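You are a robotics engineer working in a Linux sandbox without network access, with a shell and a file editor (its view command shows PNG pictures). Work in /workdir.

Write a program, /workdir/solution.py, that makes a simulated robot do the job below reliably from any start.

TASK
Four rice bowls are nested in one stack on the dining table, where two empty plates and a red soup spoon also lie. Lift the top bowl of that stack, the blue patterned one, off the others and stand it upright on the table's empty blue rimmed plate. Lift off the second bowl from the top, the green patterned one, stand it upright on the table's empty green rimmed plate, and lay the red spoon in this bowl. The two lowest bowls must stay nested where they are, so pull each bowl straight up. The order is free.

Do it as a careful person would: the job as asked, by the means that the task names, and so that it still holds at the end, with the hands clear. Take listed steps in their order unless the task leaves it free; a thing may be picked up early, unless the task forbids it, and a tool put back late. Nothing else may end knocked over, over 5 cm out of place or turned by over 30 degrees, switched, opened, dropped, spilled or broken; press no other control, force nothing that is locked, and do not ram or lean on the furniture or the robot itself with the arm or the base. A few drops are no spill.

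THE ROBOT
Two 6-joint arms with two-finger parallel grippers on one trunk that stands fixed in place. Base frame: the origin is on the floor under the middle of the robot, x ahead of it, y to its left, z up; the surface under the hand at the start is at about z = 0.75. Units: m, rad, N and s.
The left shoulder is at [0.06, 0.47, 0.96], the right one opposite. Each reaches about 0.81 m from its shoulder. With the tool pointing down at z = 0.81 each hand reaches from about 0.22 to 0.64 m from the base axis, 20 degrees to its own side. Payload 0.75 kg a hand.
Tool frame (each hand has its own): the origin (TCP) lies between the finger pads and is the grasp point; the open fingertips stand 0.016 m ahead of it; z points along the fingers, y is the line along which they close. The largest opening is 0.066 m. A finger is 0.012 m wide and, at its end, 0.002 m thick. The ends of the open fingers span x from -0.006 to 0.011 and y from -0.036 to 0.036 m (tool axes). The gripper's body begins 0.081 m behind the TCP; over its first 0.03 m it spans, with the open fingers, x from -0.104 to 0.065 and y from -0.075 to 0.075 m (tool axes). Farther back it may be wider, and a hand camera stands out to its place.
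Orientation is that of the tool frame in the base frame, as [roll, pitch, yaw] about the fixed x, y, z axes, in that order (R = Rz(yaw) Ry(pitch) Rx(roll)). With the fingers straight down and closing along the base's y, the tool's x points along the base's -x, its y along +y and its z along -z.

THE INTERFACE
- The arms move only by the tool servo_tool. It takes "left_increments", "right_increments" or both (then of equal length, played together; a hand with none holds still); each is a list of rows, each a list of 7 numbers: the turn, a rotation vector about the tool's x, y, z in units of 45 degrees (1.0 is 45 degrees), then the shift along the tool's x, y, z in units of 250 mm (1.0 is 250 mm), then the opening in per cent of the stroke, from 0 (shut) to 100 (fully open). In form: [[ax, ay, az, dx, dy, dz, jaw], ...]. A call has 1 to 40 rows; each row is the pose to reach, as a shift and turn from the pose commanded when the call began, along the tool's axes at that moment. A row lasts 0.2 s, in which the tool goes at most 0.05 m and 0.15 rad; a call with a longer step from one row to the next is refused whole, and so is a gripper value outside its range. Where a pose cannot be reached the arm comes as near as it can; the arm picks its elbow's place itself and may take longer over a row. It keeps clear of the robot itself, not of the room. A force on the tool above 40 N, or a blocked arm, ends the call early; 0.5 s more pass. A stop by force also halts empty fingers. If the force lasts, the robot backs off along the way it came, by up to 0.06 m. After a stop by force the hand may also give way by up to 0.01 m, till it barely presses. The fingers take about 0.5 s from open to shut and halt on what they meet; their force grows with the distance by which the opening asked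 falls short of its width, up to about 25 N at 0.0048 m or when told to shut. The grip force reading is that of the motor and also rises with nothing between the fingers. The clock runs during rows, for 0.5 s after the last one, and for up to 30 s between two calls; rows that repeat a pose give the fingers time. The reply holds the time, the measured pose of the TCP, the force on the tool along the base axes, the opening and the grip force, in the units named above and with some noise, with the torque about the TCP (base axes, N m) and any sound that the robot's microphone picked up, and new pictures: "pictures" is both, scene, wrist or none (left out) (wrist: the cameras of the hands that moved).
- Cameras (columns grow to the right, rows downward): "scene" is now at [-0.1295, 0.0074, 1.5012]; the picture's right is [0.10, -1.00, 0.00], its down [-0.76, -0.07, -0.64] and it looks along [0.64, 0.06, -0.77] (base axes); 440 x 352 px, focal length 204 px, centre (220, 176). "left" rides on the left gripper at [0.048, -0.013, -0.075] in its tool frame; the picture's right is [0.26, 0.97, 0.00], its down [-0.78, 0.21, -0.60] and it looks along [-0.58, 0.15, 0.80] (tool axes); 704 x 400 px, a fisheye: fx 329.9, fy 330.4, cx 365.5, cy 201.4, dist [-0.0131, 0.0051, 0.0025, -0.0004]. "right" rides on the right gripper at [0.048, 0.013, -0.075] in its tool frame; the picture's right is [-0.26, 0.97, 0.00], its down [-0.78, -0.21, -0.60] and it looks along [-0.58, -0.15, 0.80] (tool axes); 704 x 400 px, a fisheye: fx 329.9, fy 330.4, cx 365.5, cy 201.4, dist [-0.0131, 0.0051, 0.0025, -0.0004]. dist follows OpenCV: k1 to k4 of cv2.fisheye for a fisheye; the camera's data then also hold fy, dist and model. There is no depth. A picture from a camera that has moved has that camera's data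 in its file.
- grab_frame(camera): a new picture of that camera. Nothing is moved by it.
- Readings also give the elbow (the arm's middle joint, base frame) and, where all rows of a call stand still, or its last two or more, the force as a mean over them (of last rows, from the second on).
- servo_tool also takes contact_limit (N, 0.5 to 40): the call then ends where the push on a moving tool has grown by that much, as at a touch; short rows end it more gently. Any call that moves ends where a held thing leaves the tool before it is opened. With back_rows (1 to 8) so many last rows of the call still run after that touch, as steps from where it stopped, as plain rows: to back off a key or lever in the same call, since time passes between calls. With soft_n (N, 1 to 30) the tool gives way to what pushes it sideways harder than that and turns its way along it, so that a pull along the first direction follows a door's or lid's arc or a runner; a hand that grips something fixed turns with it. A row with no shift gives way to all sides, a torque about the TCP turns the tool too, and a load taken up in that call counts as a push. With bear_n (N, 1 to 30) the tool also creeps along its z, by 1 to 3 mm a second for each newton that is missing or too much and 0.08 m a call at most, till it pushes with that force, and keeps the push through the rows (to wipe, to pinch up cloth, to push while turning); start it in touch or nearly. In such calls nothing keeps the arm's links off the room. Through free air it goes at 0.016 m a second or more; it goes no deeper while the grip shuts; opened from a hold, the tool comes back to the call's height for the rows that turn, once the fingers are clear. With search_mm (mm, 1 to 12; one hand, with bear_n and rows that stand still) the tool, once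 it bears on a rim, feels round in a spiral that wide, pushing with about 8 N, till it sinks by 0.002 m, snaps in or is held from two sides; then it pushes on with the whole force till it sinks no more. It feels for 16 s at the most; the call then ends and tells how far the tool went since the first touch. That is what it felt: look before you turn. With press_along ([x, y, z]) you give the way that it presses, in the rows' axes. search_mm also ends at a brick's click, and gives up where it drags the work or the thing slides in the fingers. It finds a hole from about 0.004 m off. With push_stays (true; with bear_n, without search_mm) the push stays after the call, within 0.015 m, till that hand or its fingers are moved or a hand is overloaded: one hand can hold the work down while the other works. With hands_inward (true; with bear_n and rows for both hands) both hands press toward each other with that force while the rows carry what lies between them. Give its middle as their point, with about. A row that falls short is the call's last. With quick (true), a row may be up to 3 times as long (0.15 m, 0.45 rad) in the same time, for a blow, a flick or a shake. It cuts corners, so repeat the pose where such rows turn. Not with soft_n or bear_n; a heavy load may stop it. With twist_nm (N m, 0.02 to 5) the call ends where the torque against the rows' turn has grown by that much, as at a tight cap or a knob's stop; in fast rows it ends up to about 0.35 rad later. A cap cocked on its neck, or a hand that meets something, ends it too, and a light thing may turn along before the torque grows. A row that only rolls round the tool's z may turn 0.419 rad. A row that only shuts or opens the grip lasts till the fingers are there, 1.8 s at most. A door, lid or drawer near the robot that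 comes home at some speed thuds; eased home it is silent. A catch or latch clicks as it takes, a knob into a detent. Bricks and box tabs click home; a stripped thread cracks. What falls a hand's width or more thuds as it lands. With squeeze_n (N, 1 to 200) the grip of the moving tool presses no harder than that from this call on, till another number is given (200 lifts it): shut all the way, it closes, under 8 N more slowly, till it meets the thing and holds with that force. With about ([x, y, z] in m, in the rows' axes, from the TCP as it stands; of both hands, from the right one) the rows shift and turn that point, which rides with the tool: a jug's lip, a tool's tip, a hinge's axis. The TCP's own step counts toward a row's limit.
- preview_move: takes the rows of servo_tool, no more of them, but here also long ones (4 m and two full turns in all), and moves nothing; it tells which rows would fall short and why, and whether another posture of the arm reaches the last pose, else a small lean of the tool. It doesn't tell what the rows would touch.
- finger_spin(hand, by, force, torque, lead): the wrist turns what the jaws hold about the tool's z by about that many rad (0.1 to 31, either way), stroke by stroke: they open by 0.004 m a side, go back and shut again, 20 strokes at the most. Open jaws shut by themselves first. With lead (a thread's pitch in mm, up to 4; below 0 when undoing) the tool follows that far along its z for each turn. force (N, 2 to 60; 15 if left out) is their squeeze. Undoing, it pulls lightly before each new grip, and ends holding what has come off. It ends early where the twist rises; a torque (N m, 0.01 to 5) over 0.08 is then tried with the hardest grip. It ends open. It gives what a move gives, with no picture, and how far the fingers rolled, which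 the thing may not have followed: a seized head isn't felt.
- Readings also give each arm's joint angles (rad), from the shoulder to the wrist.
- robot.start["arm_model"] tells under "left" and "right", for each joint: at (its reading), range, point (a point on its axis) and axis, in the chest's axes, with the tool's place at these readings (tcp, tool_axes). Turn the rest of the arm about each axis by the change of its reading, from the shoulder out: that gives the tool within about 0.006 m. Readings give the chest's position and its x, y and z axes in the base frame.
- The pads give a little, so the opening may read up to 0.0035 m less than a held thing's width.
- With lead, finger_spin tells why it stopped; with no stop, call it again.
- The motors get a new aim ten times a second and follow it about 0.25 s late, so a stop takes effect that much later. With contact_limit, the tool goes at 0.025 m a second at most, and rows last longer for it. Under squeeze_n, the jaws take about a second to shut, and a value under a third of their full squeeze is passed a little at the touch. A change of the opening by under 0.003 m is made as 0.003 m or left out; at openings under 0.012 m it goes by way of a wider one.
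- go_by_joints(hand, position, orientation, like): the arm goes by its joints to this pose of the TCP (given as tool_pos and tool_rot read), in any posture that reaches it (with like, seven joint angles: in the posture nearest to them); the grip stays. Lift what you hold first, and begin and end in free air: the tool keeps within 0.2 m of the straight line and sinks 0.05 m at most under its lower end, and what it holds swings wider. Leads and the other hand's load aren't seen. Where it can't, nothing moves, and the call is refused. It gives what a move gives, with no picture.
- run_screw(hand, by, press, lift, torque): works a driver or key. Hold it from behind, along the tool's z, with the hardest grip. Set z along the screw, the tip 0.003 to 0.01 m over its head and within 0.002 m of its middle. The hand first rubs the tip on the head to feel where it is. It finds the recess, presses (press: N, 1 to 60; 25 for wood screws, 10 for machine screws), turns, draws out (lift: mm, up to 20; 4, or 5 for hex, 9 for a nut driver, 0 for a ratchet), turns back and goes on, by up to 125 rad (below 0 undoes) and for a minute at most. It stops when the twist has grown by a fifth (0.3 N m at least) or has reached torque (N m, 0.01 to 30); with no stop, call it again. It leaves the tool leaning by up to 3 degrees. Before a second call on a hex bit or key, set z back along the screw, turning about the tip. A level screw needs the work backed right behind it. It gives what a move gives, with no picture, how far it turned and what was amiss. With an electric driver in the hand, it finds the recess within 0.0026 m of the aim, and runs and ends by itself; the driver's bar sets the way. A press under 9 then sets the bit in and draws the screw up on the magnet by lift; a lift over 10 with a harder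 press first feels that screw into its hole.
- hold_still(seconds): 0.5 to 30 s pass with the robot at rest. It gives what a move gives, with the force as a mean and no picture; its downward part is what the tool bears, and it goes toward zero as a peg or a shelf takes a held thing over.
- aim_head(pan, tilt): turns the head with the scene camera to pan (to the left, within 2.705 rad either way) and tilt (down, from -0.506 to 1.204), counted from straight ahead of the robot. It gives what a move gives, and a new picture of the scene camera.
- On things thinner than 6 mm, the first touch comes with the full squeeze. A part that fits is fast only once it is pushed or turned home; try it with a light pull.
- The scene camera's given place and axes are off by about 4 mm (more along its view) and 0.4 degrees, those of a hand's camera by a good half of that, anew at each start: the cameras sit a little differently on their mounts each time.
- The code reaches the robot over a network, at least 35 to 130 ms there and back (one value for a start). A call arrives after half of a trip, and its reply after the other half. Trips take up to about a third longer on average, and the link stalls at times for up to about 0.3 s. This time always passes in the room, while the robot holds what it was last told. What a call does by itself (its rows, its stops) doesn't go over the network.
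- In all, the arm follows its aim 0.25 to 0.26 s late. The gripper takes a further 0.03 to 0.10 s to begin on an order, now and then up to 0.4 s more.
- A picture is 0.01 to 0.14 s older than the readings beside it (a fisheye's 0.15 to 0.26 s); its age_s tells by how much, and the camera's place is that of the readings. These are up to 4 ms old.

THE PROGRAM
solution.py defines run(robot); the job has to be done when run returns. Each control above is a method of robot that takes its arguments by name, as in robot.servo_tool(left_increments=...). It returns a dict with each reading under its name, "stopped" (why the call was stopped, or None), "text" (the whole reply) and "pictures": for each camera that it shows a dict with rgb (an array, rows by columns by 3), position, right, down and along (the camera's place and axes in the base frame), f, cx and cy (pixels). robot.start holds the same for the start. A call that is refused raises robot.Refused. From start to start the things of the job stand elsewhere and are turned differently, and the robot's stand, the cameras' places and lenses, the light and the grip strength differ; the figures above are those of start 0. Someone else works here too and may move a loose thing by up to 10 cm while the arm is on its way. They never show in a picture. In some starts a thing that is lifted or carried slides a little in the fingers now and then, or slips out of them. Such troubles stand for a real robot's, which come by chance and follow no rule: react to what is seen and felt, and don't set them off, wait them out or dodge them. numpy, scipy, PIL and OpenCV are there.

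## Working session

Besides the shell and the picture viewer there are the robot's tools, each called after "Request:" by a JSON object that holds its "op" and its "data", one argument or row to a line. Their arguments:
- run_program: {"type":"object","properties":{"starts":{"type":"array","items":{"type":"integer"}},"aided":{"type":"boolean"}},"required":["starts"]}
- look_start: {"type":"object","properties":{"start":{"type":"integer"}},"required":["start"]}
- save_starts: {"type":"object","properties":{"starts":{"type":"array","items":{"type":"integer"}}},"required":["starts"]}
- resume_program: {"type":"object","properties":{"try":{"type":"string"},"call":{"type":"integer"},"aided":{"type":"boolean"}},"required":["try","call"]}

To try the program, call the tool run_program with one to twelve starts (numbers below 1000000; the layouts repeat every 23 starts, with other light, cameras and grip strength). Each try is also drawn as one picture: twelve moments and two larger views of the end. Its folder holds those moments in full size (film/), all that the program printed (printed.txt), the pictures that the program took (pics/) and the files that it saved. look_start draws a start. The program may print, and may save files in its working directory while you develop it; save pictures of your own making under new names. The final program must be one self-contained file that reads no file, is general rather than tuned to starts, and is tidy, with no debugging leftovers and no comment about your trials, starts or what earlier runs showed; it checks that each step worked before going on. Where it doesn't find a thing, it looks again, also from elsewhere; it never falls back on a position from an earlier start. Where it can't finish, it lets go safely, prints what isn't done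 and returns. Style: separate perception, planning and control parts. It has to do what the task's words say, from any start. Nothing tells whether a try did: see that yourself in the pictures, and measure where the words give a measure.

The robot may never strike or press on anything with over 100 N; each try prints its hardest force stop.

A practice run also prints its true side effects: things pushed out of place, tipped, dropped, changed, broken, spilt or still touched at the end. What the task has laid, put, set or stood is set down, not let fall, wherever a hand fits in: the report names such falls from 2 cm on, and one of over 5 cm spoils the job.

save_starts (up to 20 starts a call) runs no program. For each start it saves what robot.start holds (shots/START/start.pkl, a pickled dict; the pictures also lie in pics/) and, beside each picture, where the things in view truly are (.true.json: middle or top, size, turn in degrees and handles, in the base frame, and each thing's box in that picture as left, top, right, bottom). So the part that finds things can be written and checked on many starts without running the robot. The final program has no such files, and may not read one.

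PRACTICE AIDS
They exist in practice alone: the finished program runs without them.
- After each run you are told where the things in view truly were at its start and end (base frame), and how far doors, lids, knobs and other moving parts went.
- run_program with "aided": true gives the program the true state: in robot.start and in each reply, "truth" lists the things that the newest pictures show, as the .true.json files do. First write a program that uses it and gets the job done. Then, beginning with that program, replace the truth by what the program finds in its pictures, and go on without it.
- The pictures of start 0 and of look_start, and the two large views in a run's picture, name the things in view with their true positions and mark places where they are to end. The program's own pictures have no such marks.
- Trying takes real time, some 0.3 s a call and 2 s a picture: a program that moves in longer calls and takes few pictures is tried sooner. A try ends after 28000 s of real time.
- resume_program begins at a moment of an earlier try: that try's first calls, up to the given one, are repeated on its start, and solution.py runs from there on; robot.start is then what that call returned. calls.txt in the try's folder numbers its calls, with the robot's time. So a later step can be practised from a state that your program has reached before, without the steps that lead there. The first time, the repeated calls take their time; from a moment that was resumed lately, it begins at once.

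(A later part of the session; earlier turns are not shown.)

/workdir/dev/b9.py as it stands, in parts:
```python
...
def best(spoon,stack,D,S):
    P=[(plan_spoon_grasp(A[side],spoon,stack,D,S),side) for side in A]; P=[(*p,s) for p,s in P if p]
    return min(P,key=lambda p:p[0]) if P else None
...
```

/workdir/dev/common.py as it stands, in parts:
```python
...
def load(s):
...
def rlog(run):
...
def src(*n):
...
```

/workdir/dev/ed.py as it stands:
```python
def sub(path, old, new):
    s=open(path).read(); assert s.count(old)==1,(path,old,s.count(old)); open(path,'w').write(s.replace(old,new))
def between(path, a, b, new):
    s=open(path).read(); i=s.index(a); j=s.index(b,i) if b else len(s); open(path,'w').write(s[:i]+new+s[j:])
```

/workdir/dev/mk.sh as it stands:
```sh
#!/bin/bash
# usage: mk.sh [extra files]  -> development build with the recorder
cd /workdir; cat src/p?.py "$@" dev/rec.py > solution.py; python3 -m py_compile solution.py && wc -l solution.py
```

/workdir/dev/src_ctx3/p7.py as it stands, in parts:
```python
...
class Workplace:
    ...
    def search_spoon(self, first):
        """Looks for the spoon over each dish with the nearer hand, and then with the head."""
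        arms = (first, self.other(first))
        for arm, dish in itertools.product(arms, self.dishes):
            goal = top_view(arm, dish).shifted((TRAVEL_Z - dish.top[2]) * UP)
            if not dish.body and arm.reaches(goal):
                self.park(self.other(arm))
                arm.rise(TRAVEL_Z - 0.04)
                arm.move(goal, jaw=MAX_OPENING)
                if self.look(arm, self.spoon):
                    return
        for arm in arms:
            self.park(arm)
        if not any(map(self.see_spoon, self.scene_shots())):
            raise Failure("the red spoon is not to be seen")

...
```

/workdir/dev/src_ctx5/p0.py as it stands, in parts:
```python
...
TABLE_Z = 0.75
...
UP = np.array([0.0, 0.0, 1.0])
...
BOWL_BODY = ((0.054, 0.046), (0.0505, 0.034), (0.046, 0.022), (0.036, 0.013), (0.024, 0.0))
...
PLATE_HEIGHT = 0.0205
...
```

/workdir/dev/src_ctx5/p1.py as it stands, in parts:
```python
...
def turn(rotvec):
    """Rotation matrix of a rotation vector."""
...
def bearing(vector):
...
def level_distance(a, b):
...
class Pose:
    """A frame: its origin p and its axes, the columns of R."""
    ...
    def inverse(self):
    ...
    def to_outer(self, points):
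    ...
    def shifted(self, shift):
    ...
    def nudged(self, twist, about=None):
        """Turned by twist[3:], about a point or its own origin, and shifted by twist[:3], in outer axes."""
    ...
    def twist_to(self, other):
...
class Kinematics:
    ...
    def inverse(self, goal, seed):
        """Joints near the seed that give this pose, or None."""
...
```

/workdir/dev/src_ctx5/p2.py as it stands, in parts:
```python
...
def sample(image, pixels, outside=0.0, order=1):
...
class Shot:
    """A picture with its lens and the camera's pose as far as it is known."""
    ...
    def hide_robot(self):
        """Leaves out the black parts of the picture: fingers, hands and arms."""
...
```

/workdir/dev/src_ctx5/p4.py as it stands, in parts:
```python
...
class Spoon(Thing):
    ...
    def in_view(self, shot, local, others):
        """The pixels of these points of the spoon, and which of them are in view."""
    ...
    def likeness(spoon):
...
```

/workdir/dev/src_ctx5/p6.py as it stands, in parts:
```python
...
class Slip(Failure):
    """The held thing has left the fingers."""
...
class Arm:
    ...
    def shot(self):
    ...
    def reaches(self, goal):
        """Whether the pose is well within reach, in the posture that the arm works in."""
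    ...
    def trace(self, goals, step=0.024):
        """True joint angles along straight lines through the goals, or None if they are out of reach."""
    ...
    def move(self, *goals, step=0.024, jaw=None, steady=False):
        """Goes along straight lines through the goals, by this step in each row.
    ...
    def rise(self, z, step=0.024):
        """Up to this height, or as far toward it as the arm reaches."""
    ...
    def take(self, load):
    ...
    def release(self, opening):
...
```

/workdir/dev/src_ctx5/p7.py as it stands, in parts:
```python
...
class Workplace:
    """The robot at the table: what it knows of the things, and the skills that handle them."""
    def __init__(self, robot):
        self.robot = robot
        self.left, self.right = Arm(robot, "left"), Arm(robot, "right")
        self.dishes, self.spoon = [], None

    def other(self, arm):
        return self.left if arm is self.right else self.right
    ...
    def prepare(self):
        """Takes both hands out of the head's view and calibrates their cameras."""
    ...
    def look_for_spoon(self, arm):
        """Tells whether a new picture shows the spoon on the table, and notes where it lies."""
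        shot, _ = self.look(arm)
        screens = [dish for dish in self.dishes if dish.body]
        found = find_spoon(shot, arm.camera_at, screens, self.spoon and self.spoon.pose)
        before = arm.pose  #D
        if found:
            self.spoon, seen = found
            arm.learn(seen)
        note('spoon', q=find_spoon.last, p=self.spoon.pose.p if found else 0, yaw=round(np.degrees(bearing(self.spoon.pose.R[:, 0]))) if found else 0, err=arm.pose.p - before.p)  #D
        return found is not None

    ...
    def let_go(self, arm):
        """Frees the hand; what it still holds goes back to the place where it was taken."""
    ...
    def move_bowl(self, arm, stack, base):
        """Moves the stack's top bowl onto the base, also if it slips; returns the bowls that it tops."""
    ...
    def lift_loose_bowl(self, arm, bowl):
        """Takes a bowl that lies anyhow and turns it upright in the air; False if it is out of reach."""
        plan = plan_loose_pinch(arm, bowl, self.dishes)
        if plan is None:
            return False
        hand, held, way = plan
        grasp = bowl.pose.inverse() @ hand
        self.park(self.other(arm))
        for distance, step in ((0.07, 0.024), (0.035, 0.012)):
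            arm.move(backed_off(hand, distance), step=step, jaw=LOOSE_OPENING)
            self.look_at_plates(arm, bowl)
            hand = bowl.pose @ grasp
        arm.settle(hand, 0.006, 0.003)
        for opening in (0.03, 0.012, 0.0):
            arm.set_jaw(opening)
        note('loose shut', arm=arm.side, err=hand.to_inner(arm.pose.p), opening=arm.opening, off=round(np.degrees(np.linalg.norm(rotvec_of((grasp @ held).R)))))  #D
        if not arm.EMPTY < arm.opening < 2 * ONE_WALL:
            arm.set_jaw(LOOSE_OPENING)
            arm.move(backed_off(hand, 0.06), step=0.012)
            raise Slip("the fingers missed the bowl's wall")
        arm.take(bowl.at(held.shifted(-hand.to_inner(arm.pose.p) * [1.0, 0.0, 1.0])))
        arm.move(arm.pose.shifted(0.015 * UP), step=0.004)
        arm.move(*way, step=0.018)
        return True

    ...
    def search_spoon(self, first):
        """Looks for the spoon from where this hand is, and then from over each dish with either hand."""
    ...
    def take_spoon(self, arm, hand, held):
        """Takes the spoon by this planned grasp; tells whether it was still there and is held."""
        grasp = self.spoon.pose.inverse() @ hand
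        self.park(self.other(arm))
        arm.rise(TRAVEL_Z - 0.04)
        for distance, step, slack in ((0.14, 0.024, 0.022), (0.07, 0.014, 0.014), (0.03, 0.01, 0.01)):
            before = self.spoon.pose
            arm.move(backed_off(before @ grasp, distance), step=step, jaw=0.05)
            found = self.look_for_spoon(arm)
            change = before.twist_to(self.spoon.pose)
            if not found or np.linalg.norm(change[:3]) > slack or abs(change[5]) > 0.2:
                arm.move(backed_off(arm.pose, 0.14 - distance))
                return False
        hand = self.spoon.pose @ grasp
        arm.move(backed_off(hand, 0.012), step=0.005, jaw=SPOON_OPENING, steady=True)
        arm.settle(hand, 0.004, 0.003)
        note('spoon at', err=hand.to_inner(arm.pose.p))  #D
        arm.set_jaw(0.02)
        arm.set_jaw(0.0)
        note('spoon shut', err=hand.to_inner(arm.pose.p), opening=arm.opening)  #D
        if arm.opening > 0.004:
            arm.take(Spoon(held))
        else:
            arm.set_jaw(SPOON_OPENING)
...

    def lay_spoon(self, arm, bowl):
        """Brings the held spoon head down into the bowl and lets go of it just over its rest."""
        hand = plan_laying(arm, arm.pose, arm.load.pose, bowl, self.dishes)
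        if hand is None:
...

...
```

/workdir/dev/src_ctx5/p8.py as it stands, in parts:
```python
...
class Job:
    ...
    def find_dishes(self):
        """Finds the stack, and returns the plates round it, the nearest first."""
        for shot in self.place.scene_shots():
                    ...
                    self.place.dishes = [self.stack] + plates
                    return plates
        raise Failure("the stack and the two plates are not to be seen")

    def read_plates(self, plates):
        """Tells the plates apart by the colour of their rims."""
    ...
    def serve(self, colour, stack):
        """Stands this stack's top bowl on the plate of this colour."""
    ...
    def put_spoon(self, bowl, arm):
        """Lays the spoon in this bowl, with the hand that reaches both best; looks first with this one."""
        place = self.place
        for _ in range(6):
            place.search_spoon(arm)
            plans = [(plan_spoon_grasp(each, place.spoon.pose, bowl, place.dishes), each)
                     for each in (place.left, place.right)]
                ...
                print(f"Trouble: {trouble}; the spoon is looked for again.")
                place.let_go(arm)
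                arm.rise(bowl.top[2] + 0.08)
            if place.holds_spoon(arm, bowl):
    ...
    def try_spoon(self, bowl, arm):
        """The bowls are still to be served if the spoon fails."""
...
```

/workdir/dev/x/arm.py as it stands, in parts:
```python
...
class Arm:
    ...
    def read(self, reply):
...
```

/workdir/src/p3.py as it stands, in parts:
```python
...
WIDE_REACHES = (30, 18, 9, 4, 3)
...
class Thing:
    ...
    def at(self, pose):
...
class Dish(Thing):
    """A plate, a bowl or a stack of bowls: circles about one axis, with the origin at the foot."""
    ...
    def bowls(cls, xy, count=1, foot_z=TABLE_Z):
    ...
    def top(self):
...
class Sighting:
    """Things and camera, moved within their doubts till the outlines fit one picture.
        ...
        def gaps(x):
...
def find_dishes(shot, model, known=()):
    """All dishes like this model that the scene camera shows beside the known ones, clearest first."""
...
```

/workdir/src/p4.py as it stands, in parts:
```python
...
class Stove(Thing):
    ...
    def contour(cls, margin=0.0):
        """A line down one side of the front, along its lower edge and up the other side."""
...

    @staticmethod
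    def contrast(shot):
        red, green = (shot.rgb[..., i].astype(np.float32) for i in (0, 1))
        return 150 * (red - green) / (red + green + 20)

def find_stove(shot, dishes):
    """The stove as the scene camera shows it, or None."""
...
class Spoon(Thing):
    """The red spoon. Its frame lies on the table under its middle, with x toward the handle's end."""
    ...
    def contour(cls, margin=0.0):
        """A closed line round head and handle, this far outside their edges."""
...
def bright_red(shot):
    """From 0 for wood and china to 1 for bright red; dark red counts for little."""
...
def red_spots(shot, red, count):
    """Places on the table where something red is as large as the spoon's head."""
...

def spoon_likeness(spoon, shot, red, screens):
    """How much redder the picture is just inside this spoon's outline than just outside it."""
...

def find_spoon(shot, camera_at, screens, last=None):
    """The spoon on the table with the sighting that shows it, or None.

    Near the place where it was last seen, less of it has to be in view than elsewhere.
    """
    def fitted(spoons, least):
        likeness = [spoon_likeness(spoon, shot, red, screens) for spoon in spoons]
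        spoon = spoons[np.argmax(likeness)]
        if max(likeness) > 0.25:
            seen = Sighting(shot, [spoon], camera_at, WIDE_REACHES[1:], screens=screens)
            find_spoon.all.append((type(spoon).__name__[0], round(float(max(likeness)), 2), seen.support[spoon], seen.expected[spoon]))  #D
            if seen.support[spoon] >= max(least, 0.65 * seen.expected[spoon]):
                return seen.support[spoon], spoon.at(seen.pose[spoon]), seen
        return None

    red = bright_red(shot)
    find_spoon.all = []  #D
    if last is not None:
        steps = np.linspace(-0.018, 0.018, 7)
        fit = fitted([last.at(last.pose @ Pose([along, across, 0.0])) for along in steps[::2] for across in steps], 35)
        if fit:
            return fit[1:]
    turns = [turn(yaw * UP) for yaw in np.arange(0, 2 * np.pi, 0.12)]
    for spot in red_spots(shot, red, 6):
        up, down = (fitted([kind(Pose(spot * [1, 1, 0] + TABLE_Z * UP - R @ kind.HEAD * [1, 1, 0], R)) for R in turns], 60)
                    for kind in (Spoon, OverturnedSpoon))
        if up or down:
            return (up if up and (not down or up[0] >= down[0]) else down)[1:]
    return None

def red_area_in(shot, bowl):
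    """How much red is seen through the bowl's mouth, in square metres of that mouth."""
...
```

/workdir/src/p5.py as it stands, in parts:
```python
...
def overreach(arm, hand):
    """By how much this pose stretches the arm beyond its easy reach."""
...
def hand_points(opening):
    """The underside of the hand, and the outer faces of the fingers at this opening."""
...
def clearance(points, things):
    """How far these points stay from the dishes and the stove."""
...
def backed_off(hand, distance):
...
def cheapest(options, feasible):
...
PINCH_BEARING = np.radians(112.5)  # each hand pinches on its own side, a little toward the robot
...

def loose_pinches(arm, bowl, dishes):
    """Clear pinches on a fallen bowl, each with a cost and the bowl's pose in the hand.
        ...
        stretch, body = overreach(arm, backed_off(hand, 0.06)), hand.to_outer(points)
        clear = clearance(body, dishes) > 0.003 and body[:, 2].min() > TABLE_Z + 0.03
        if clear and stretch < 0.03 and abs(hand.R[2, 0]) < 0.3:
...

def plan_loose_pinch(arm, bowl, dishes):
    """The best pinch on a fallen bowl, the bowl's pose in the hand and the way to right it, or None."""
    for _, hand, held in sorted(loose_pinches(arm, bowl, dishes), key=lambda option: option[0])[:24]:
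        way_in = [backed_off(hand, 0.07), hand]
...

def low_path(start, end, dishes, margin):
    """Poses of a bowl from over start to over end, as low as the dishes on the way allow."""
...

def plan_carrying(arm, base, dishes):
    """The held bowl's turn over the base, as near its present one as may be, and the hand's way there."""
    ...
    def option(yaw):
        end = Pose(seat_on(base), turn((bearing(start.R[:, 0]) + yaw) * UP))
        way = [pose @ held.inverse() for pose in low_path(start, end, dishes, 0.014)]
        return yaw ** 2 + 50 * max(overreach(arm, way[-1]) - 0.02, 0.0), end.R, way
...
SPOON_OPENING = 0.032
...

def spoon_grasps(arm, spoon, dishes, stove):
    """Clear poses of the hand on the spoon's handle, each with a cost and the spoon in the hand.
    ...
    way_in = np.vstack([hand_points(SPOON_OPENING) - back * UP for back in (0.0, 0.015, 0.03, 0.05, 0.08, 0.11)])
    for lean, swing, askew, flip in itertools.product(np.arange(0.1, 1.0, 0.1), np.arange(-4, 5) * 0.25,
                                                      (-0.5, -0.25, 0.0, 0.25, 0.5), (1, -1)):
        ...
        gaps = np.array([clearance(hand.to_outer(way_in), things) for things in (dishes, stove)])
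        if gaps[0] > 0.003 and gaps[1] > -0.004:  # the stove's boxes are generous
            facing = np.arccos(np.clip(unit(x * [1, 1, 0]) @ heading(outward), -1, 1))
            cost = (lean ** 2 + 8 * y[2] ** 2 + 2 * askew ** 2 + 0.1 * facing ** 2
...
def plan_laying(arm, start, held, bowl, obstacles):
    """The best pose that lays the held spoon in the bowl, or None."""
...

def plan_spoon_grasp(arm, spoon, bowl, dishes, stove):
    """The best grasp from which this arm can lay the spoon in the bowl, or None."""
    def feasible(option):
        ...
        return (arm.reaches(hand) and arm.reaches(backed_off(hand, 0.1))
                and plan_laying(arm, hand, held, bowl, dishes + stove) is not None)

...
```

```bash
cd /workdir; python3 - <<'E'
exec(open('dev/ed.py').read())
sub('src/p5.py','''        if gaps[0] > 0.003 and gaps[1] > -0.004:  # the stove's boxes are generous
''','''        if gaps.min() > -0.003:  # the shapes of hand, dishes and stove are all a little generous
''')
sub('src/p5.py','np.arange(0.1, 1.0, 0.1), np.arange(-4, 5) * 0.25,','np.arange(0.1, 1.15, 0.1), np.arange(-4, 5) * 0.25,')
between('src/p5.py','def plan_spoon_grasp(',None,'''def plan_spoon_grasp(arm, spoon, bowl, dishes, stove, barred):
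    """The best grasp, unlike the barred ones, from which this arm can lay the spoon in the bowl, or None."""
    def feasible(option):
        _, hand, held = option
        return (all(np.linalg.norm(hand.twist_to(other) * [10, 10, 10, 1, 1, 1]) > 0.35 for other in barred)
                and arm.reaches(hand) and arm.reaches(backed_off(hand, 0.1))
                and plan_laying(arm, hand, held, bowl, dishes + stove) is not None)

    return cheapest(spoon_grasps(arm, spoon, dishes, stove), feasible)
''')
sub('src/p5.py','def loose_pinches(arm, bowl, dishes):','def loose_pinches(arm, bowl, obstacles):')
sub('src/p5.py','clear = clearance(body, dishes) > 0.003','clear = clearance(body, obstacles) > 0.003')
sub('src/p5.py','def plan_loose_pinch(arm, bowl, dishes):','def plan_loose_pinch(arm, bowl, obstacles):')
sub('src/p5.py','sorted(loose_pinches(arm, bowl, dishes)','sorted(loose_pinches(arm, bowl, obstacles)')
between('src/p5.py','def low_path(','def plan_carrying(','''def low_path(start, end, dishes):
    """Poses of a bowl from over start to over end, as low as the dishes on the way allow.

    It goes higher over bowls, whose rims would catch its foot if it has sagged in the fingers.
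    """
    twist, path = start.twist_to(end), []
    count = int(max(np.linalg.norm(twist[:2]), np.linalg.norm(twist[3:]) / 3.5) / 0.02) + 2
    for part in np.linspace(0, 1, count):
        pose = start.nudged(part * twist)
        floor = max(dish.top[2] + 0.008 * bool(dish.body) - max(level_distance(pose.p, dish.top) - dish.radius - 0.035, 0.0)
                    for dish in dishes)
        pose.p[2] = max(floor, TABLE_Z + PLATE_HEIGHT) + 0.016
        path.append(pose)
    return path


''')
sub('src/p5.py','low_path(start, end, dishes, 0.014)','low_path(start, end, dishes)')
# control
sub('src/p7.py','''        self.dishes, self.spoon = [], None
''','''        self.dishes, self.spoon = [], None
        self.stoves = []  # one, if it has been seen
''')
sub('src/p7.py','''self.spoon and self.spoon.pose)''','''self.spoon)''')
sub('src/p7.py','''q=find_spoon.last,''','''q=find_spoon.all, kind=type(self.spoon).__name__[0] if found else None,''')
sub('src/p7.py','plan_loose_pinch(arm, bowl, self.dishes)','plan_loose_pinch(arm, bowl, self.dishes + self.stoves)')
between('src/p7.py','''        for distance, step, slack in ((0.14''','''            found = self.look_for_spoon(arm)''','''        for distance, step, slack, jaw in ((0.14, 0.024, 0.022, 0.05), (0.07, 0.014, 0.014, 0.04),
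                                           (0.03, 0.01, 0.01, SPOON_OPENING)):
            before = self.spoon.pose
            arm.move(backed_off(before @ grasp, distance), step=step, jaw=jaw)
''')
sub('src/p7.py','''step=0.005, jaw=SPOON_OPENING, steady=True)''','''step=0.005, steady=True)''')
sub('src/p7.py','''        if arm.opening > 0.004:
            arm.take(Spoon(held))''','''        if arm.opening > arm.EMPTY:
            arm.take(held)''')
sub('src/p7.py','plan_laying(arm, arm.pose, arm.load.pose, bowl, self.dishes)','plan_laying(arm, arm.pose, arm.load, bowl, self.dishes + self.stoves)')
sub('src/p8.py','''        """Finds the stack, and returns the plates round it, the nearest first."""''','''        """Finds the stack and the stove, and returns the plates round the stack."""''')
sub('src/p8.py','''                    return plates
''','''                    stove = find_stove(shot, self.place.dishes)
                    self.place.stoves = [stove] if stove else []
                    return plates
''')
sub('src/p8.py','''        place = self.place
        for _ in range(6):
            place.search_spoon(arm)
            plans = [(plan_spoon_grasp(each, place.spoon.pose, bowl, place.dishes), each)''','''        place, barred = self.place, []
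        for _ in range(6):
            place.search_spoon(arm)
            plans = [(plan_spoon_grasp(each, place.spoon, bowl, place.dishes, place.stoves, barred), each)''')
sub('src/p8.py','''                place.let_go(arm)
                arm.rise(bowl.top[2] + 0.08)''','''                if isinstance(trouble, Blocked):
                    barred.append(hand)
                place.let_go(arm)
                arm.rise(bowl.top[2] + 0.08)''')
sub('dev/b9.py','stack,D,S),side)','stack,D,S,[]),side)')
E
sed -i 's/dishes, stove)/dishes, stoves)/; s/dishes + stove)/dishes + stoves)/; s/dishes, stove, barred/dishes, stoves, barred/' src/p5.py; grep -n "stove" src/p5.py
cat > dev/s4.py <<'E'
from common import *
import sys,time
src(0,1,2,3,4)
def note(*a,**k): pass
for run in sys.argv[1:]:
    L=rlog(run); out=[]
    for i,(n,k,r) in enumerate(L):
        if n=='note' and k[0]=='spoon' and 'shot' in L[i-1][2]:
            lk=L[i-1][2]; rep=L[i-2][2]; pic=list(rep['pictures'].values())[0]; cam=Pose(*lk['shot']); shot=Shot(pic,cam).hide_robot()
            D=[Dish(p,rims,BOWL_BODY) for p,R,rims in lk['dishes'] if rims[0][0]<.06]
            f=find_spoon(shot,lambda e:cam.nudged(e*[.002,.002,.002,.005,.005,.005]),D)
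            tr=[t for t in rep.get('truth',[]) if t['name'].startswith('melamine')]
            print(run,i,tr and tr[0]['tilt'],f and type(f[0]).__name__[0],find_spoon.all[:4],np.round((f[0].pose.p[:2]-tr[0]['centre'][:2])*1e3) if f and tr else '')
E
cd dev; OMP_NUM_THREADS=1 python3 s4.py 032_11 032_12 032_15 032_16 032_17 032_20 032_21 | cut -c1-150
```

```text
87:    """How far these points stay from the dishes and the stove."""
211:def spoon_grasps(arm, spoon, dishes, stoves):
229:        gaps = np.array([clearance(hand.to_outer(way_in), things) for things in (dishes, stoves)])
230:        if gaps.min() > -0.003:  # the shapes of hand, dishes and stove are all a little generous
261:def plan_spoon_grasp(arm, spoon, bowl, dishes, stoves, barred):
267:                and plan_laying(arm, hand, held, bowl, dishes + stoves) is not None)
269:    return cheapest(spoon_grasps(arm, spoon, dishes, stoves), feasible)
032_11 89 0 S [('S', 0.75, 96, 96), ('O', 0.46, 72, 96)] [-2.  4.]
032_11 96 0 S [('S', 0.69, 86, 86), ('O', 0.73, 53, 92)] [-1.  2.]
032_11 100 0 S [('S', 0.82, 67, 67), ('O', 0.91, 41, 81)] [-1.  2.]
032_11 104 0 S [('S', 0.84, 70, 71), ('O', 0.92, 36, 91)] [-1.  1.]
032_11 116 172 O [('S', 0.8, 38, 80), ('O', 0.81, 72, 80)] [-1.  4.]
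032_11 121 172 O [('S', 0.49, 53, 65), ('O', 0.57, 69, 71)] [-2.  8.]
032_11 125 172 O [('S', 0.79, 48, 96), ('O', 0.9, 84, 96)] [-1.  6.]
032_11 130 172 O [('S', 0.62, 38, 96), ('O', 0.56, 86, 96)] [-2.  4.]
032_11 134 172 O [('S', 0.51, 43, 96), ('O', 0.56, 85, 96)] [-3.  1.]
032_11 176 172 O [('S', 0.79, 51, 96), ('O', 0.9, 81, 96)] [0. 4.]
032_11 180 172 None [('S', 0.34, 43, 65), ('O', 0.42, 59, 62), ('S', 0.33, 32, 86), ('O', 0.3, 27, 96)] 
032_11 184 172 O [('S', 0.68, 52, 96), ('O', 0.83, 83, 96)] [-0.  4.]
032_11 189 172 O [('S', 0.68, 38, 96), ('O', 0.71, 83, 96)] [-0.  3.]
032_11 193 172 O [('S', 0.58, 43, 96), ('O', 0.51, 85, 96)] [-2. -1.]
032_12 100 0 None [('S', 0.33, 32, 85), ('O', 0.41, 41, 85), ('S', 0.41, 23, 96), ('O', 0.35, 37, 96)] 
032_12 104 0 S [('S', 0.79, 96, 96), ('O', 0.59, 63, 96)] [-12.   3.]
032_12 110 0 S [('S', 0.86, 82, 82), ('O', 0.8, 67, 83)] [-7. -2.]
032_12 114 0 S [('S', 0.73, 75, 76), ('O', 0.78, 52, 77)] [-9. -3.]
032_12 118 0 S [('S', 0.79, 77, 78), ('O', 0.79, 40, 79)] [-8. -3.]
032_15 90 0 S [('S', 0.55, 69, 70), ('O', 0.56, 46, 72)] [ -6. -14.]
032_15 97 0 S [('S', 0.83, 81, 87), ('O', 0.75, 71, 88)] [-2. -8.]
032_15 101 0 S [('S', 0.67, 80, 81), ('O', 0.76, 73, 81)] [-4. -7.]
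032_15 105 0 S [('S', 0.45, 78, 80), ('O', 0.6, 65, 80)] [-6. -9.]
032_16 89 0 S [('S', 0.61, 73, 75), ('O', 0.44, 38, 77)] [-4. -0.]
032_16 96 0 S [('S', 0.83, 84, 85), ('O', 0.79, 44, 84)] [-5. -3.]
032_16 100 0 S [('S', 0.67, 74, 81), ('O', 0.73, 34, 81)] [-2. -5.]
032_16 104 0 S [('S', 0.69, 78, 79), ('O', 0.63, 21, 79)] [-1. -6.]
032_17 90 0 S [('S', 0.92, 96, 96), ('O', 0.52, 55, 96)] [-9.  6.]
032_17 97 0 S [('S', 0.51, 77, 80), ('O', 0.69, 69, 80)] [-10.   2.]
032_17 101 0 S [('S', 0.42, 78, 80), ('O', 0.6, 57, 80)] [-7. -1.]
032_17 105 0 None [('O', 0.32, 38, 84), ('S', 0.26, 23, 96), ('O', 0.27, 42, 96), ('S', 0.34, 39, 96)] 
032_20 89 0 S [('S', 0.72, 80, 85), ('O', 0.48, 51, 75)] [-1.  4.]
032_20 96 0 S [('S', 0.69, 71, 72), ('O', 0.84, 46, 85)] [-0.  3.]
032_20 100 0 None [('S', 0.33, 46, 49), ('O', 0.4, 43, 49), ('O', 0.28, 16, 58), ('S', 0.61, 50, 96)] 
032_20 104 0 S [('S', 0.6, 76, 76), ('O', 0.69, 56, 74)] [-2.  5.]
032_20 110 0 S [('S', 0.86, 88, 88), ('O', 0.95, 76, 86)] [-1.  4.]
032_20 114 0 S [('S', 0.92, 87, 88), ('O', 0.96, 59, 86)] [-0.  3.]
032_20 118 0 S [('S', 0.84, 70, 89), ('O', 0.95, 46, 94)] [ 1. -2.]
032_21 90 0 S [('S', 0.8, 95, 96), ('O', 0.48, 71, 96)] [-3.  2.]
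032_21 97 0 S [('S', 0.64, 74, 74), ('O', 0.71, 53, 83)] [-4. -2.]
032_21 101 0 S [('S', 0.73, 71, 71), ('O', 0.84, 41, 85)] [-2. -3.]
032_21 105 0 None [('S', 0.32, 19, 49), ('O', 0.36, 17, 39)] 
032_21 109 0 None [('S', 0.31, 21, 76), ('O', 0.3, 21, 70), ('S', 0.33, 49, 95), ('O', 0.39, 23, 92)] 
032_21 114 0 S [('S', 0.57, 96, 96), ('O', 0.68, 64, 96)] [-1.  3.]
032_21 119 0 S [('S', 0.43, 91, 92), ('O', 0.42, 57, 95)] [0. 1.]
032_21 123 0 S [('S', 0.63, 87, 92), ('O', 0.67, 40, 95)] [ 1. -3.]
032_21 127 0 S [('S', 0.69, 82, 87), ('O', 0.69, 33, 95)] [ 1. -3.]
```

```bash
cd /workdir; python3 - <<'E'
exec(open('dev/ed.py').read())
between('src/p4.py','def find_spoon(','def red_area_in(','''def find_spoon(shot, camera_at, screens, last=None):
    """The spoon on the table, face up or down, with the sighting that shows it, or None.

    Near the pose where it was last seen, less of it has to be in view than elsewhere.
    """
    red, searches = bright_red(shot), []
    if last is not None:
        steps = np.linspace(-0.018, 0.018, 7)
        searches.append((35, [last.pose @ Pose([along, across, 0.0]) for along in steps[::2] for across in steps]))
    for spot in red_spots(shot, red, 6):
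        turns = [turn(yaw * UP) for yaw in np.arange(0, 2 * np.pi, 0.12)]
        searches.append((60, [Pose(spot - R @ Spoon.HEAD, R) for R in turns]))
    find_spoon.all = []  #D
    for least, poses in searches:
        found = None
        for kind in (Spoon, OverturnedSpoon):
            spoon = max(map(kind, poses), key=lambda spoon: spoon.likeness(shot, red, screens))
            if spoon.likeness(shot, red, screens) > 0.25:
                seen = Sighting(shot, [spoon], camera_at, WIDE_REACHES[1:], screens=screens)
                find_spoon.all.append((kind.__name__[0], seen.support[spoon], seen.expected[spoon]))  #D
                if seen.support[spoon] >= max(least, 0.65 * seen.expected[spoon]):
                    found, least = (spoon.at(seen.pose[spoon]), seen), seen.support[spoon] + 3
        if found:
            return found
    return None


''')
between('src/p4.py','def spoon_likeness(','def find_spoon(','')
sub('src/p4.py','''    @staticmethod
    def contrast(shot):
        return shot.redness
''','''    def likeness(self, shot, red, screens):
        """How much redder the picture is just inside the outline than just outside it."""
        inside, outside = self.contour(-0.005), self.contour(0.006)
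        pixels, free = self.in_view(shot, np.vstack([inside, outside]), screens)
        return ((sample(red, pixels) - 0.3) * free) @ np.repeat([1, -1], len(inside)) / len(inside)

    @staticmethod
    def contrast(shot):
        return shot.redness
''')
E
dev/mk.sh; cat > dev/res.py <<'E'
from common import *
import sys,re
np.set_printoptions(precision=1)
def verdict(d):
    return open(d+'/printed.txt').read()
for d in sorted(glob.glob(f'/workdir/runs/{sys.argv[1]}_*')):
    print(d.split('/')[-1], [f for f in __import__('os').listdir(d)])
    break
E
cd dev; python3 res.py 032
```

```text
1859 solution.py
032_start11 ['film', 'calls.txt', 'solution.py', 'printed.txt', 'pics', 'log.pkl', 'film.png']
```

Request:
{"op": "run_program", "data": {
  "starts": [11,12,18,24,37,19],
  "aided": true
}}

```text
start 11: the program ran to its end; ended at 199 s after 136 calls; force stops 0; side effects: none; picture: runs/033_start11/film.png
truly, at the start (base frame, m): blue flower rice bowl middle [0.37, 0.01, 0.81], turned 90.0 degrees; blue rimmed side plate middle [0.365, -0.155, 0.761], turned 90.0 degrees; green flower rice bowl middle [0.37, 0.01, 0.789], turned 90.0 degrees; green rimmed side plate middle [0.365, 0.18, 0.761], turned 90.0 degrees; melamine soup spoon middle [0.512, 0.08, 0.763], turned 75.0 degrees; red blessing rice bowl middle [0.37, 0.01, 0.8], turned 90.0 degrees; brown blessing rice bowl middle [0.37, 0.01, 0.779], turned 90.0 degrees; china soup spoon middle [0.378, -0.26, 0.763], turned -180.0 degrees; gas can lock lever middle [0.557, -0.082, 0.803], slid to 0.0 (shut 0.0, open 0.025); cassette stove knob middle [0.559, -0.14, 0.79], turned to 0.0 degrees (shut 0.0, open 160.0); green sauce dish middle [0.5, -0.29, 0.76], turned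 90.0 degrees; red lacquer chopstick middle [0.42, 0.296, 0.753], turned -180.0 degrees; red lacquer chopstick middle [0.42, 0.31, 0.753], turned -180.0 degrees; stove gas cartridge middle [0.705, -0.142, 0.855], turned -90.0 degrees; clay hot pot middle [0.7, 0.02, 0.89], turned -180.0 degrees
truly, at the end (base frame, m): blue flower rice bowl middle [0.36, -0.163, 0.784], turned 89.0 degrees; blue rimmed side plate middle [0.365, -0.155, 0.761], turned 90.0 degrees; green flower rice bowl middle [0.365, 0.183, 0.784], turned 89.0 degrees; green rimmed side plate middle [0.365, 0.18, 0.761], turned 90.0 degrees; melamine soup spoon middle [0.384, 0.201, 0.795], turned 46.0 degrees; red blessing rice bowl middle [0.367, 0.008, 0.789], turned 89.0 degrees; brown blessing rice bowl middle [0.367, 0.008, 0.779], turned 89.0 degrees; china soup spoon middle [0.378, -0.26, 0.763], turned -180.0 degrees; red lacquer chopstick middle [0.42, 0.31, 0.753], turned -180.0 degrees; red lacquer chopstick middle [0.42, 0.296, 0.753], turned -180.0 degrees; bamboo chopstick middle [0.42, -0.49, 0.753], turned -180.0 degrees; bamboo chopstick middle [0.42, -0.504, 0.753], turned -180.0 degrees; green sauce dish middle [0.5, -0.29, 0.76], turned 90.0 degrees; china soup spoon middle [0.378, 0.54, 0.763], turned -180.0 degrees; brown sauce dish middle [0.5, 0.51, 0.76], turned 90.0 degrees; soy sauce cap middle [0.65, -0.52, 0.905], turned 110.0 degrees
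truly, parts that move: gas can lock lever slides from 0 (shut) to 25 (open) mm: 0 at the start, 0 to 0 on the way, 0 at the end; cassette stove knob turns from 0 (shut) to 160 (open) degrees: 0 at the start, 0 to 0 on the way, 0 at the end
Note: from the top the bowls are blue, red, green, brown; the red one is lifted aside and then nested in the lowest one.

start 12: the program ran to its end; ended at 268 s after 185 calls; force stops 0; side effects: none; picture: runs/033_start12/film.png
truly, at the start (base frame, m): blue flower rice bowl middle [0.42, 0.01, 0.81], turned 90.0 degrees; blue rimmed side plate middle [0.499, -0.142, 0.761], turned 2.0 degrees; green flower rice bowl middle [0.42, 0.01, 0.789], turned 90.0 degrees; green rimmed side plate middle [0.415, 0.18, 0.761], turned 90.0 degrees; melamine soup spoon middle [0.596, 0.201, 0.763], turned -27.0 degrees; red blessing rice bowl middle [0.42, 0.01, 0.8], turned 90.0 degrees; brown blessing rice bowl middle [0.42, 0.01, 0.779], turned 90.0 degrees; china soup spoon middle [0.428, -0.26, 0.763], turned -180.0 degrees; gas can lock lever middle [0.607, -0.082, 0.803], slid to 0.0 (shut 0.0, open 0.025); cassette stove knob middle [0.609, -0.14, 0.79], turned to 0.0 degrees (shut 0.0, open 160.0); red lacquer chopstick middle [0.47, 0.296, 0.753], turned -180.0 degrees; red lacquer chopstick middle [0.47, 0.31, 0.753], turned -180.0 degrees; green sauce dish middle [0.55, -0.29, 0.76], turned 90.0 degrees; clay hot pot middle [0.75, 0.02, 0.89], turned 180.0 degrees; stove gas cartridge middle [0.755, -0.142, 0.855], turned -90.0 degrees
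truly, at the end (base frame, m): blue flower rice bowl middle [0.501, -0.15, 0.784], turned 89.0 degrees; blue rimmed side plate middle [0.499, -0.142, 0.761], turned 2.0 degrees; green flower rice bowl middle [0.414, 0.183, 0.784], turned 90.0 degrees; green rimmed side plate middle [0.415, 0.18, 0.761], turned 90.0 degrees; melamine soup spoon middle [0.436, 0.166, 0.796], turned -35.0 degrees; red blessing rice bowl middle [0.412, 0.014, 0.789], turned 89.0 degrees; brown blessing rice bowl middle [0.412, 0.014, 0.779], turned 89.0 degrees; china soup spoon middle [0.428, -0.26, 0.763], turned -180.0 degrees; red lacquer chopstick middle [0.47, 0.31, 0.753], turned -180.0 degrees; red lacquer chopstick middle [0.47, 0.296, 0.753], turned -180.0 degrees; bamboo chopstick middle [0.47, -0.49, 0.753], turned -180.0 degrees; bamboo chopstick middle [0.47, -0.504, 0.753], turned -180.0 degrees; china soup spoon middle [0.428, 0.54, 0.763], turned -180.0 degrees; green sauce dish middle [0.55, -0.29, 0.76], turned 90.0 degrees; brown sauce dish middle [0.55, 0.51, 0.76], turned 90.0 degrees; cassette stove knob middle [0.609, -0.14, 0.79], turned to 0.0 degrees (shut 0.0, open 160.0)
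truly, parts that move: gas can lock lever slides from 0 (shut) to 25 (open) mm: 0 at the start, 0 to 0 on the way, 0 at the end; cassette stove knob turns from 0 (shut) to 160 (open) degrees: 0 at the start, 0 to 0 on the way, 0 at the end
Note: from the top the bowls are blue, red, green, brown; the red one is lifted aside and then nested in the lowest one.
Trouble: the left hand lost its hold; the bowl is looked for and taken again.

start 18: the program ran to its end; ended at 306 s after 195 calls; force stops 0; side effects: none; picture: runs/033_start18/film.png
truly, at the start (base frame, m): blue flower rice bowl middle [0.37, 0.01, 0.81], turned 89.0 degrees; blue rimmed side plate middle [0.365, -0.155, 0.761], turned 90.0 degrees; green flower rice bowl middle [0.37, 0.01, 0.789], turned 90.0 degrees; green rimmed side plate middle [0.361, 0.183, 0.761], turned -99.0 degrees; melamine soup spoon middle [0.489, -0.058, 0.763], turned -95.0 degrees; red blessing rice bowl middle [0.37, 0.01, 0.8], turned 90.0 degrees; brown blessing rice bowl middle [0.37, 0.01, 0.779], turned 90.0 degrees; red lacquer chopstick middle [0.42, 0.296, 0.753], turned -180.0 degrees; red lacquer chopstick middle [0.42, 0.31, 0.753], turned -180.0 degrees; china soup spoon middle [0.378, -0.26, 0.763], turned -180.0 degrees; gas can lock lever middle [0.557, -0.082, 0.803], slid to 0.0 (shut 0.0, open 0.025); cassette stove knob middle [0.559, -0.14, 0.79], turned to 0.0 degrees (shut 0.0, open 160.0); clay hot pot middle [0.7, 0.02, 0.89], turned 180.0 degrees; green sauce dish middle [0.5, -0.29, 0.76], turned 90.0 degrees; brown sauce dish middle [0.5, 0.51, 0.76], turned 90.0 degrees; china soup spoon middle [0.378, 0.54, 0.763], turned -180.0 degrees
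truly, at the end (base frame, m): blue flower rice bowl middle [0.356, -0.151, 0.784], turned 133.0 degrees; blue rimmed side plate middle [0.365, -0.155, 0.761], turned 90.0 degrees; green flower rice bowl middle [0.358, 0.184, 0.784], turned 90.0 degrees; green rimmed side plate middle [0.361, 0.183, 0.761], turned -99.0 degrees; melamine soup spoon middle [0.351, 0.159, 0.796], turned -104.0 degrees; red blessing rice bowl middle [0.367, 0.007, 0.789], turned 88.0 degrees; brown blessing rice bowl middle [0.367, 0.007, 0.779], turned 88.0 degrees; china soup spoon middle [0.378, -0.26, 0.763], turned -180.0 degrees; red lacquer chopstick middle [0.42, 0.31, 0.753], turned -180.0 degrees; red lacquer chopstick middle [0.42, 0.296, 0.753], turned -180.0 degrees; bamboo chopstick middle [0.42, -0.49, 0.753], turned -180.0 degrees; bamboo chopstick middle [0.42, -0.504, 0.753], turned -180.0 degrees; green sauce dish middle [0.5, -0.29, 0.76], turned 90.0 degrees; china soup spoon middle [0.378, 0.54, 0.763], turned -180.0 degrees; brown sauce dish middle [0.5, 0.51, 0.76], turned 90.0 degrees; soy sauce cap middle [0.65, -0.52, 0.905], turned 110.0 degrees
truly, parts that move: gas can lock lever slides from 0 (shut) to 25 (open) mm: 0 at the start, 0 to 0 on the way, 0 at the end; cassette stove knob turns from 0 (shut) to 160 (open) degrees: 0 at the start, 0 to 0 on the way, 0 at the end
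Trouble: the right hand lost its hold; the bowl is looked for and taken again.
Note: from the top the bowls are blue, red, green, brown; the red one is lifted aside and then nested in the lowest one.
Trouble: the right hand lost its hold; the bowl is looked for and taken again.

start 24: the program ran to its end; ended at 223 s after 157 calls; force stops 0; side effects: none; picture: runs/033_start24/film.png
truly, at the start (base frame, m): blue flower rice bowl middle [0.47, 0.06, 0.81], turned 89.0 degrees; blue rimmed side plate middle [0.465, -0.105, 0.761], turned 90.0 degrees; green flower rice bowl middle [0.47, 0.06, 0.789], turned 90.0 degrees; green rimmed side plate middle [0.441, 0.248, 0.761], turned 89.0 degrees; melamine soup spoon middle [0.594, 0.074, 0.763], turned 174.0 degrees; red blessing rice bowl middle [0.47, 0.06, 0.8], turned 90.0 degrees; brown blessing rice bowl middle [0.47, 0.06, 0.779], turned 90.0 degrees; red lacquer chopstick middle [0.52, 0.346, 0.753], turned -180.0 degrees; china soup spoon middle [0.478, -0.21, 0.763], turned -180.0 degrees; red lacquer chopstick middle [0.52, 0.36, 0.753], turned -180.0 degrees
truly, at the end (base frame, m): blue flower rice bowl middle [0.466, -0.113, 0.784], turned 91.0 degrees; blue rimmed side plate middle [0.465, -0.105, 0.761], turned 90.0 degrees; green flower rice bowl middle [0.438, 0.249, 0.784], turned 89.0 degrees; green rimmed side plate middle [0.441, 0.248, 0.761], turned 89.0 degrees; melamine soup spoon middle [0.412, 0.246, 0.796], turned -169.0 degrees; red blessing rice bowl middle [0.461, 0.052, 0.789], turned 91.0 degrees; brown blessing rice bowl middle [0.461, 0.052, 0.779], turned 91.0 degrees; red lacquer chopstick middle [0.52, 0.346, 0.753], turned -180.0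 degrees; red lacquer chopstick middle [0.52, 0.36, 0.753], turned -180.0 degrees; bamboo chopstick middle [0.52, -0.44, 0.753], turned -180.0 degrees; bamboo chopstick middle [0.52, -0.454, 0.753], turned -180.0 degrees; china soup spoon middle [0.478, -0.21, 0.763], turned -180.0 degrees; china soup spoon middle [0.478, 0.59, 0.763], turned -180.0 degrees; green sauce dish middle [0.6, -0.24, 0.76], turned 90.0 degrees
truly, parts that move: gas can lock lever slides from 0 (shut) to 25 (open) mm: 0 at the start, 0 to 0 on the way, 0 at the end; cassette stove knob turns from 0 (shut) to 160 (open) degrees: 0 at the start, 0 to 0 on the way, 0 at the end
Note: from the top the bowls are blue, red, green, brown; the red one is lifted aside and then nested in the lowest one.

start 37: the program ran to its end; ended at 214 s after 155 calls; force stops 0; side effects: none; picture: runs/033_start37/film.png
truly, at the start (base frame, m): blue flower rice bowl middle [0.42, 0.06, 0.81], turned 90.0 degrees; blue rimmed side plate middle [0.415, -0.105, 0.761], turned 90.0 degrees; green flower rice bowl middle [0.42, 0.06, 0.789], turned 90.0 degrees; green rimmed side plate middle [0.472, 0.223, 0.761], turned -97.0 degrees; melamine soup spoon middle [0.566, 0.021, 0.763], turned 102.0 degrees; red blessing rice bowl middle [0.42, 0.06, 0.8], turned 90.0 degrees; brown blessing rice bowl middle [0.42, 0.06, 0.779], turned 90.0 degrees; red lacquer chopstick middle [0.47, 0.346, 0.753], turned -180.0 degrees; red lacquer chopstick middle [0.47, 0.36, 0.753], turned -180.0 degrees; china soup spoon middle [0.428, -0.21, 0.763], turned -180.0 degrees; gas can lock lever middle [0.607, -0.032, 0.803], slid to 0.0 (shut 0.0, open 0.025); cassette stove knob middle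 [0.609, -0.09, 0.79], turned to 0.0 degrees (shut 0.0, open 160.0); green sauce dish middle [0.55, -0.24, 0.76], turned 90.0 degrees; clay hot pot middle [0.75, 0.07, 0.89], turned -180.0 degrees
truly, at the end (base frame, m): blue flower rice bowl middle [0.412, -0.116, 0.784], turned 89.0 degrees; blue rimmed side plate middle [0.415, -0.105, 0.761], turned 90.0 degrees; green flower rice bowl middle [0.473, 0.217, 0.784], turned 89.0 degrees; green rimmed side plate middle [0.472, 0.223, 0.761], turned -97.0 degrees; melamine soup spoon middle [0.492, 0.235, 0.795], turned 46.0 degrees; red blessing rice bowl middle [0.413, 0.056, 0.789], turned 89.0 degrees; brown blessing rice bowl middle [0.413, 0.056, 0.779], turned 89.0 degrees; red lacquer chopstick middle [0.47, 0.346, 0.753], turned -180.0 degrees; red lacquer chopstick middle [0.47, 0.36, 0.753], turned -180.0 degrees; bamboo chopstick middle [0.47, -0.44, 0.753], turned -180.0 degrees; bamboo chopstick middle [0.47, -0.454, 0.753], turned -180.0 degrees; china soup spoon middle [0.428, -0.21, 0.763], turned -180.0 degrees; green sauce dish middle [0.55, -0.24, 0.76], turned 90.0 degrees; china soup spoon middle [0.428, 0.59, 0.763], turned -180.0 degrees; brown sauce dish middle [0.55, 0.56, 0.76], turned 90.0 degrees; soy sauce cap middle [0.7, -0.47, 0.905], turned 110.0 degrees
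truly, parts that move: gas can lock lever slides from 0 (shut) to 25 (open) mm: 0 at the start, 0 to 0 on the way, 0 at the end; cassette stove knob turns from 0 (shut) to 160 (open) degrees: 0 at the start, 0 to 0 on the way, 0 at the end
Note: from the top the bowls are blue, red, green, brown; the red one is lifted aside and then nested in the lowest one.

start 19: the program ran to its end; ended at 237 s after 156 calls; force stops 0; side effects: none; picture: runs/033_start19/film.png
truly, at the start (base frame, m): blue flower rice bowl middle [0.42, 0.01, 0.81], turned 90.0 degrees; blue rimmed side plate middle [0.415, -0.155, 0.761], turned 90.0 degrees; green flower rice bowl middle [0.42, 0.01, 0.789], turned 90.0 degrees; green rimmed side plate middle [0.415, 0.18, 0.761], turned 90.0 degrees; melamine soup spoon middle [0.544, -0.008, 0.763], turned 39.0 degrees; red blessing rice bowl middle [0.42, 0.01, 0.8], turned 90.0 degrees; brown blessing rice bowl middle [0.42, 0.01, 0.779], turned 90.0 degrees; china soup spoon middle [0.428, -0.26, 0.763], turned -180.0 degrees; gas can lock lever middle [0.607, -0.082, 0.803], slid to 0.0 (shut 0.0, open 0.025); cassette stove knob middle [0.609, -0.14, 0.79], turned to 0.0 degrees (shut 0.0, open 160.0); green sauce dish middle [0.55, -0.29, 0.76], turned 90.0 degrees; red lacquer chopstick middle [0.47, 0.296, 0.753], turned -180.0 degrees; red lacquer chopstick middle [0.47, 0.31, 0.753], turned -180.0 degrees
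truly, at the end (base frame, m): blue flower rice bowl middle [0.414, -0.159, 0.784], turned 89.0 degrees; blue rimmed side plate middle [0.415, -0.155, 0.761], turned 90.0 degrees; green flower rice bowl middle [0.418, 0.181, 0.784], turned 90.0 degrees; green rimmed side plate middle [0.415, 0.18, 0.761], turned 90.0 degrees; melamine soup spoon middle [0.437, 0.2, 0.795], turned 47.0 degrees; red blessing rice bowl middle [0.416, 0.007, 0.789], turned 90.0 degrees; brown blessing rice bowl middle [0.416, 0.007, 0.779], turned 90.0 degrees; china soup spoon middle [0.428, -0.26, 0.763], turned -180.0 degrees; red lacquer chopstick middle [0.47, 0.31, 0.753], turned -180.0 degrees; red lacquer chopstick middle [0.47, 0.296, 0.753], turned -180.0 degrees; bamboo chopstick middle [0.47, -0.49, 0.753], turned -180.0 degrees; bamboo chopstick middle [0.47, -0.504, 0.753], turned -180.0 degrees; china soup spoon middle [0.428, 0.54, 0.763], turned -180.0 degrees; green sauce dish middle [0.55, -0.29, 0.76], turned 90.0 degrees; brown sauce dish middle [0.55, 0.51, 0.76], turned 90.0 degrees; cassette stove knob middle [0.609, -0.14, 0.79], turned to 0.0 degrees (shut 0.0, open 160.0)
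truly, parts that move: gas can lock lever slides from 0 (shut) to 25 (open) mm: 0 at the start, 0 to 0 on the way, 0 at the end; cassette stove knob turns from 0 (shut) to 160 (open) degrees: 0 at the start, 0 to 0 on the way, 0 at the end
Note: from the top the bowls are blue, red, green, brown; the red one is lifted aside and then nested in the lowest one.
```

```bash
cd /workdir; cat > dev/x/e12.py <<'E'

_lay = Workplace.lay_spoon
def lay_spoon(self, arm, bowl):
    if not self.drops: return _lay(self, arm, bowl)
    kind = self.drops.pop(); rng = self.rng; held = arm.load; now = arm.pose @ held.pose; st = self.stoves[0]
    for _ in range(3000):
        if kind == 'knob': p = st.pose.to_outer([rng.uniform(-0.06, -0.04), rng.uniform(-0.15, 0.06), 0.0]); h = 0.004; roll = 0.0
        else: p = st.pose.to_outer([rng.uniform(-0.12, -0.06), rng.uniform(-0.15, 0.25), 0.0]); h = rng.uniform(0.01, 0.05); roll = rng.choice([-1, 1]) * rng.uniform(0.5, 1.1)
        pose = Pose(p + h * UP, turn((bearing(now.R[:, 0]) + rng.uniform(-0.7, 0.7)) * UP) @ turn([roll, 0, 0]))
        hand = pose @ held.pose.inverse()
        P = pose.to_outer(held.contour()); P[:, 2] = 0.76
        body = np.vstack([backed_off(hand, b).to_outer(hand_points(0.026)) for b in (0, 0.03, 0.06)])
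        if (min(np.hypot(*(P - d.top)[:, :2].T).min() - d.radius for d in self.dishes) > 0.012 and clearance(P, self.stoves) > 0.008
                and clearance(body, self.dishes + self.stoves) > 0.006 and body[:, 2].min() > TABLE_Z + 0.002 and not overreach(arm, hand) and arm.reaches(hand)
                and arm.trace([backed_off(hand, 0.1).shifted(0.03 * UP), hand]) is not None): break
    else:
        print('no drop place'); return lay_spoon(self, arm, bowl)
    arm.rise(0.9); arm.move(backed_off(hand, 0.1).shifted(0.03 * UP)); arm.move(backed_off(hand, 0.05)); arm.move(hand, step=0.008)
    note('drop', kind=kind, p=p, roll=round(roll, 2))
    arm.release(0.026); arm.move(backed_off(hand, 0.08), step=0.012)
    raise Slip('test')
Workplace.lay_spoon = lay_spoon
def do(self):
    place = self.place; place.prepare(); self.read_plates(self.find_dishes())
    place.rng = np.random.default_rng(int(1e4 * abs(place.robot.start["left_tool_pos"][0])))
    self.serve("blue", self.stack)
    place.move_bowl(place.right, self.stack, self.bowls["blue"])
    self.stack.handled_at = PINCH_BEARING + 0.15
    place.drops = ['high', 'knob', 'high', 'knob']
    self.try_spoon(self.stack, place.right)
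    self.to_do.discard('green')
Job.do = do
E
dev/mk.sh dev/x/e12.py
```

```text
1891 solution.py
```

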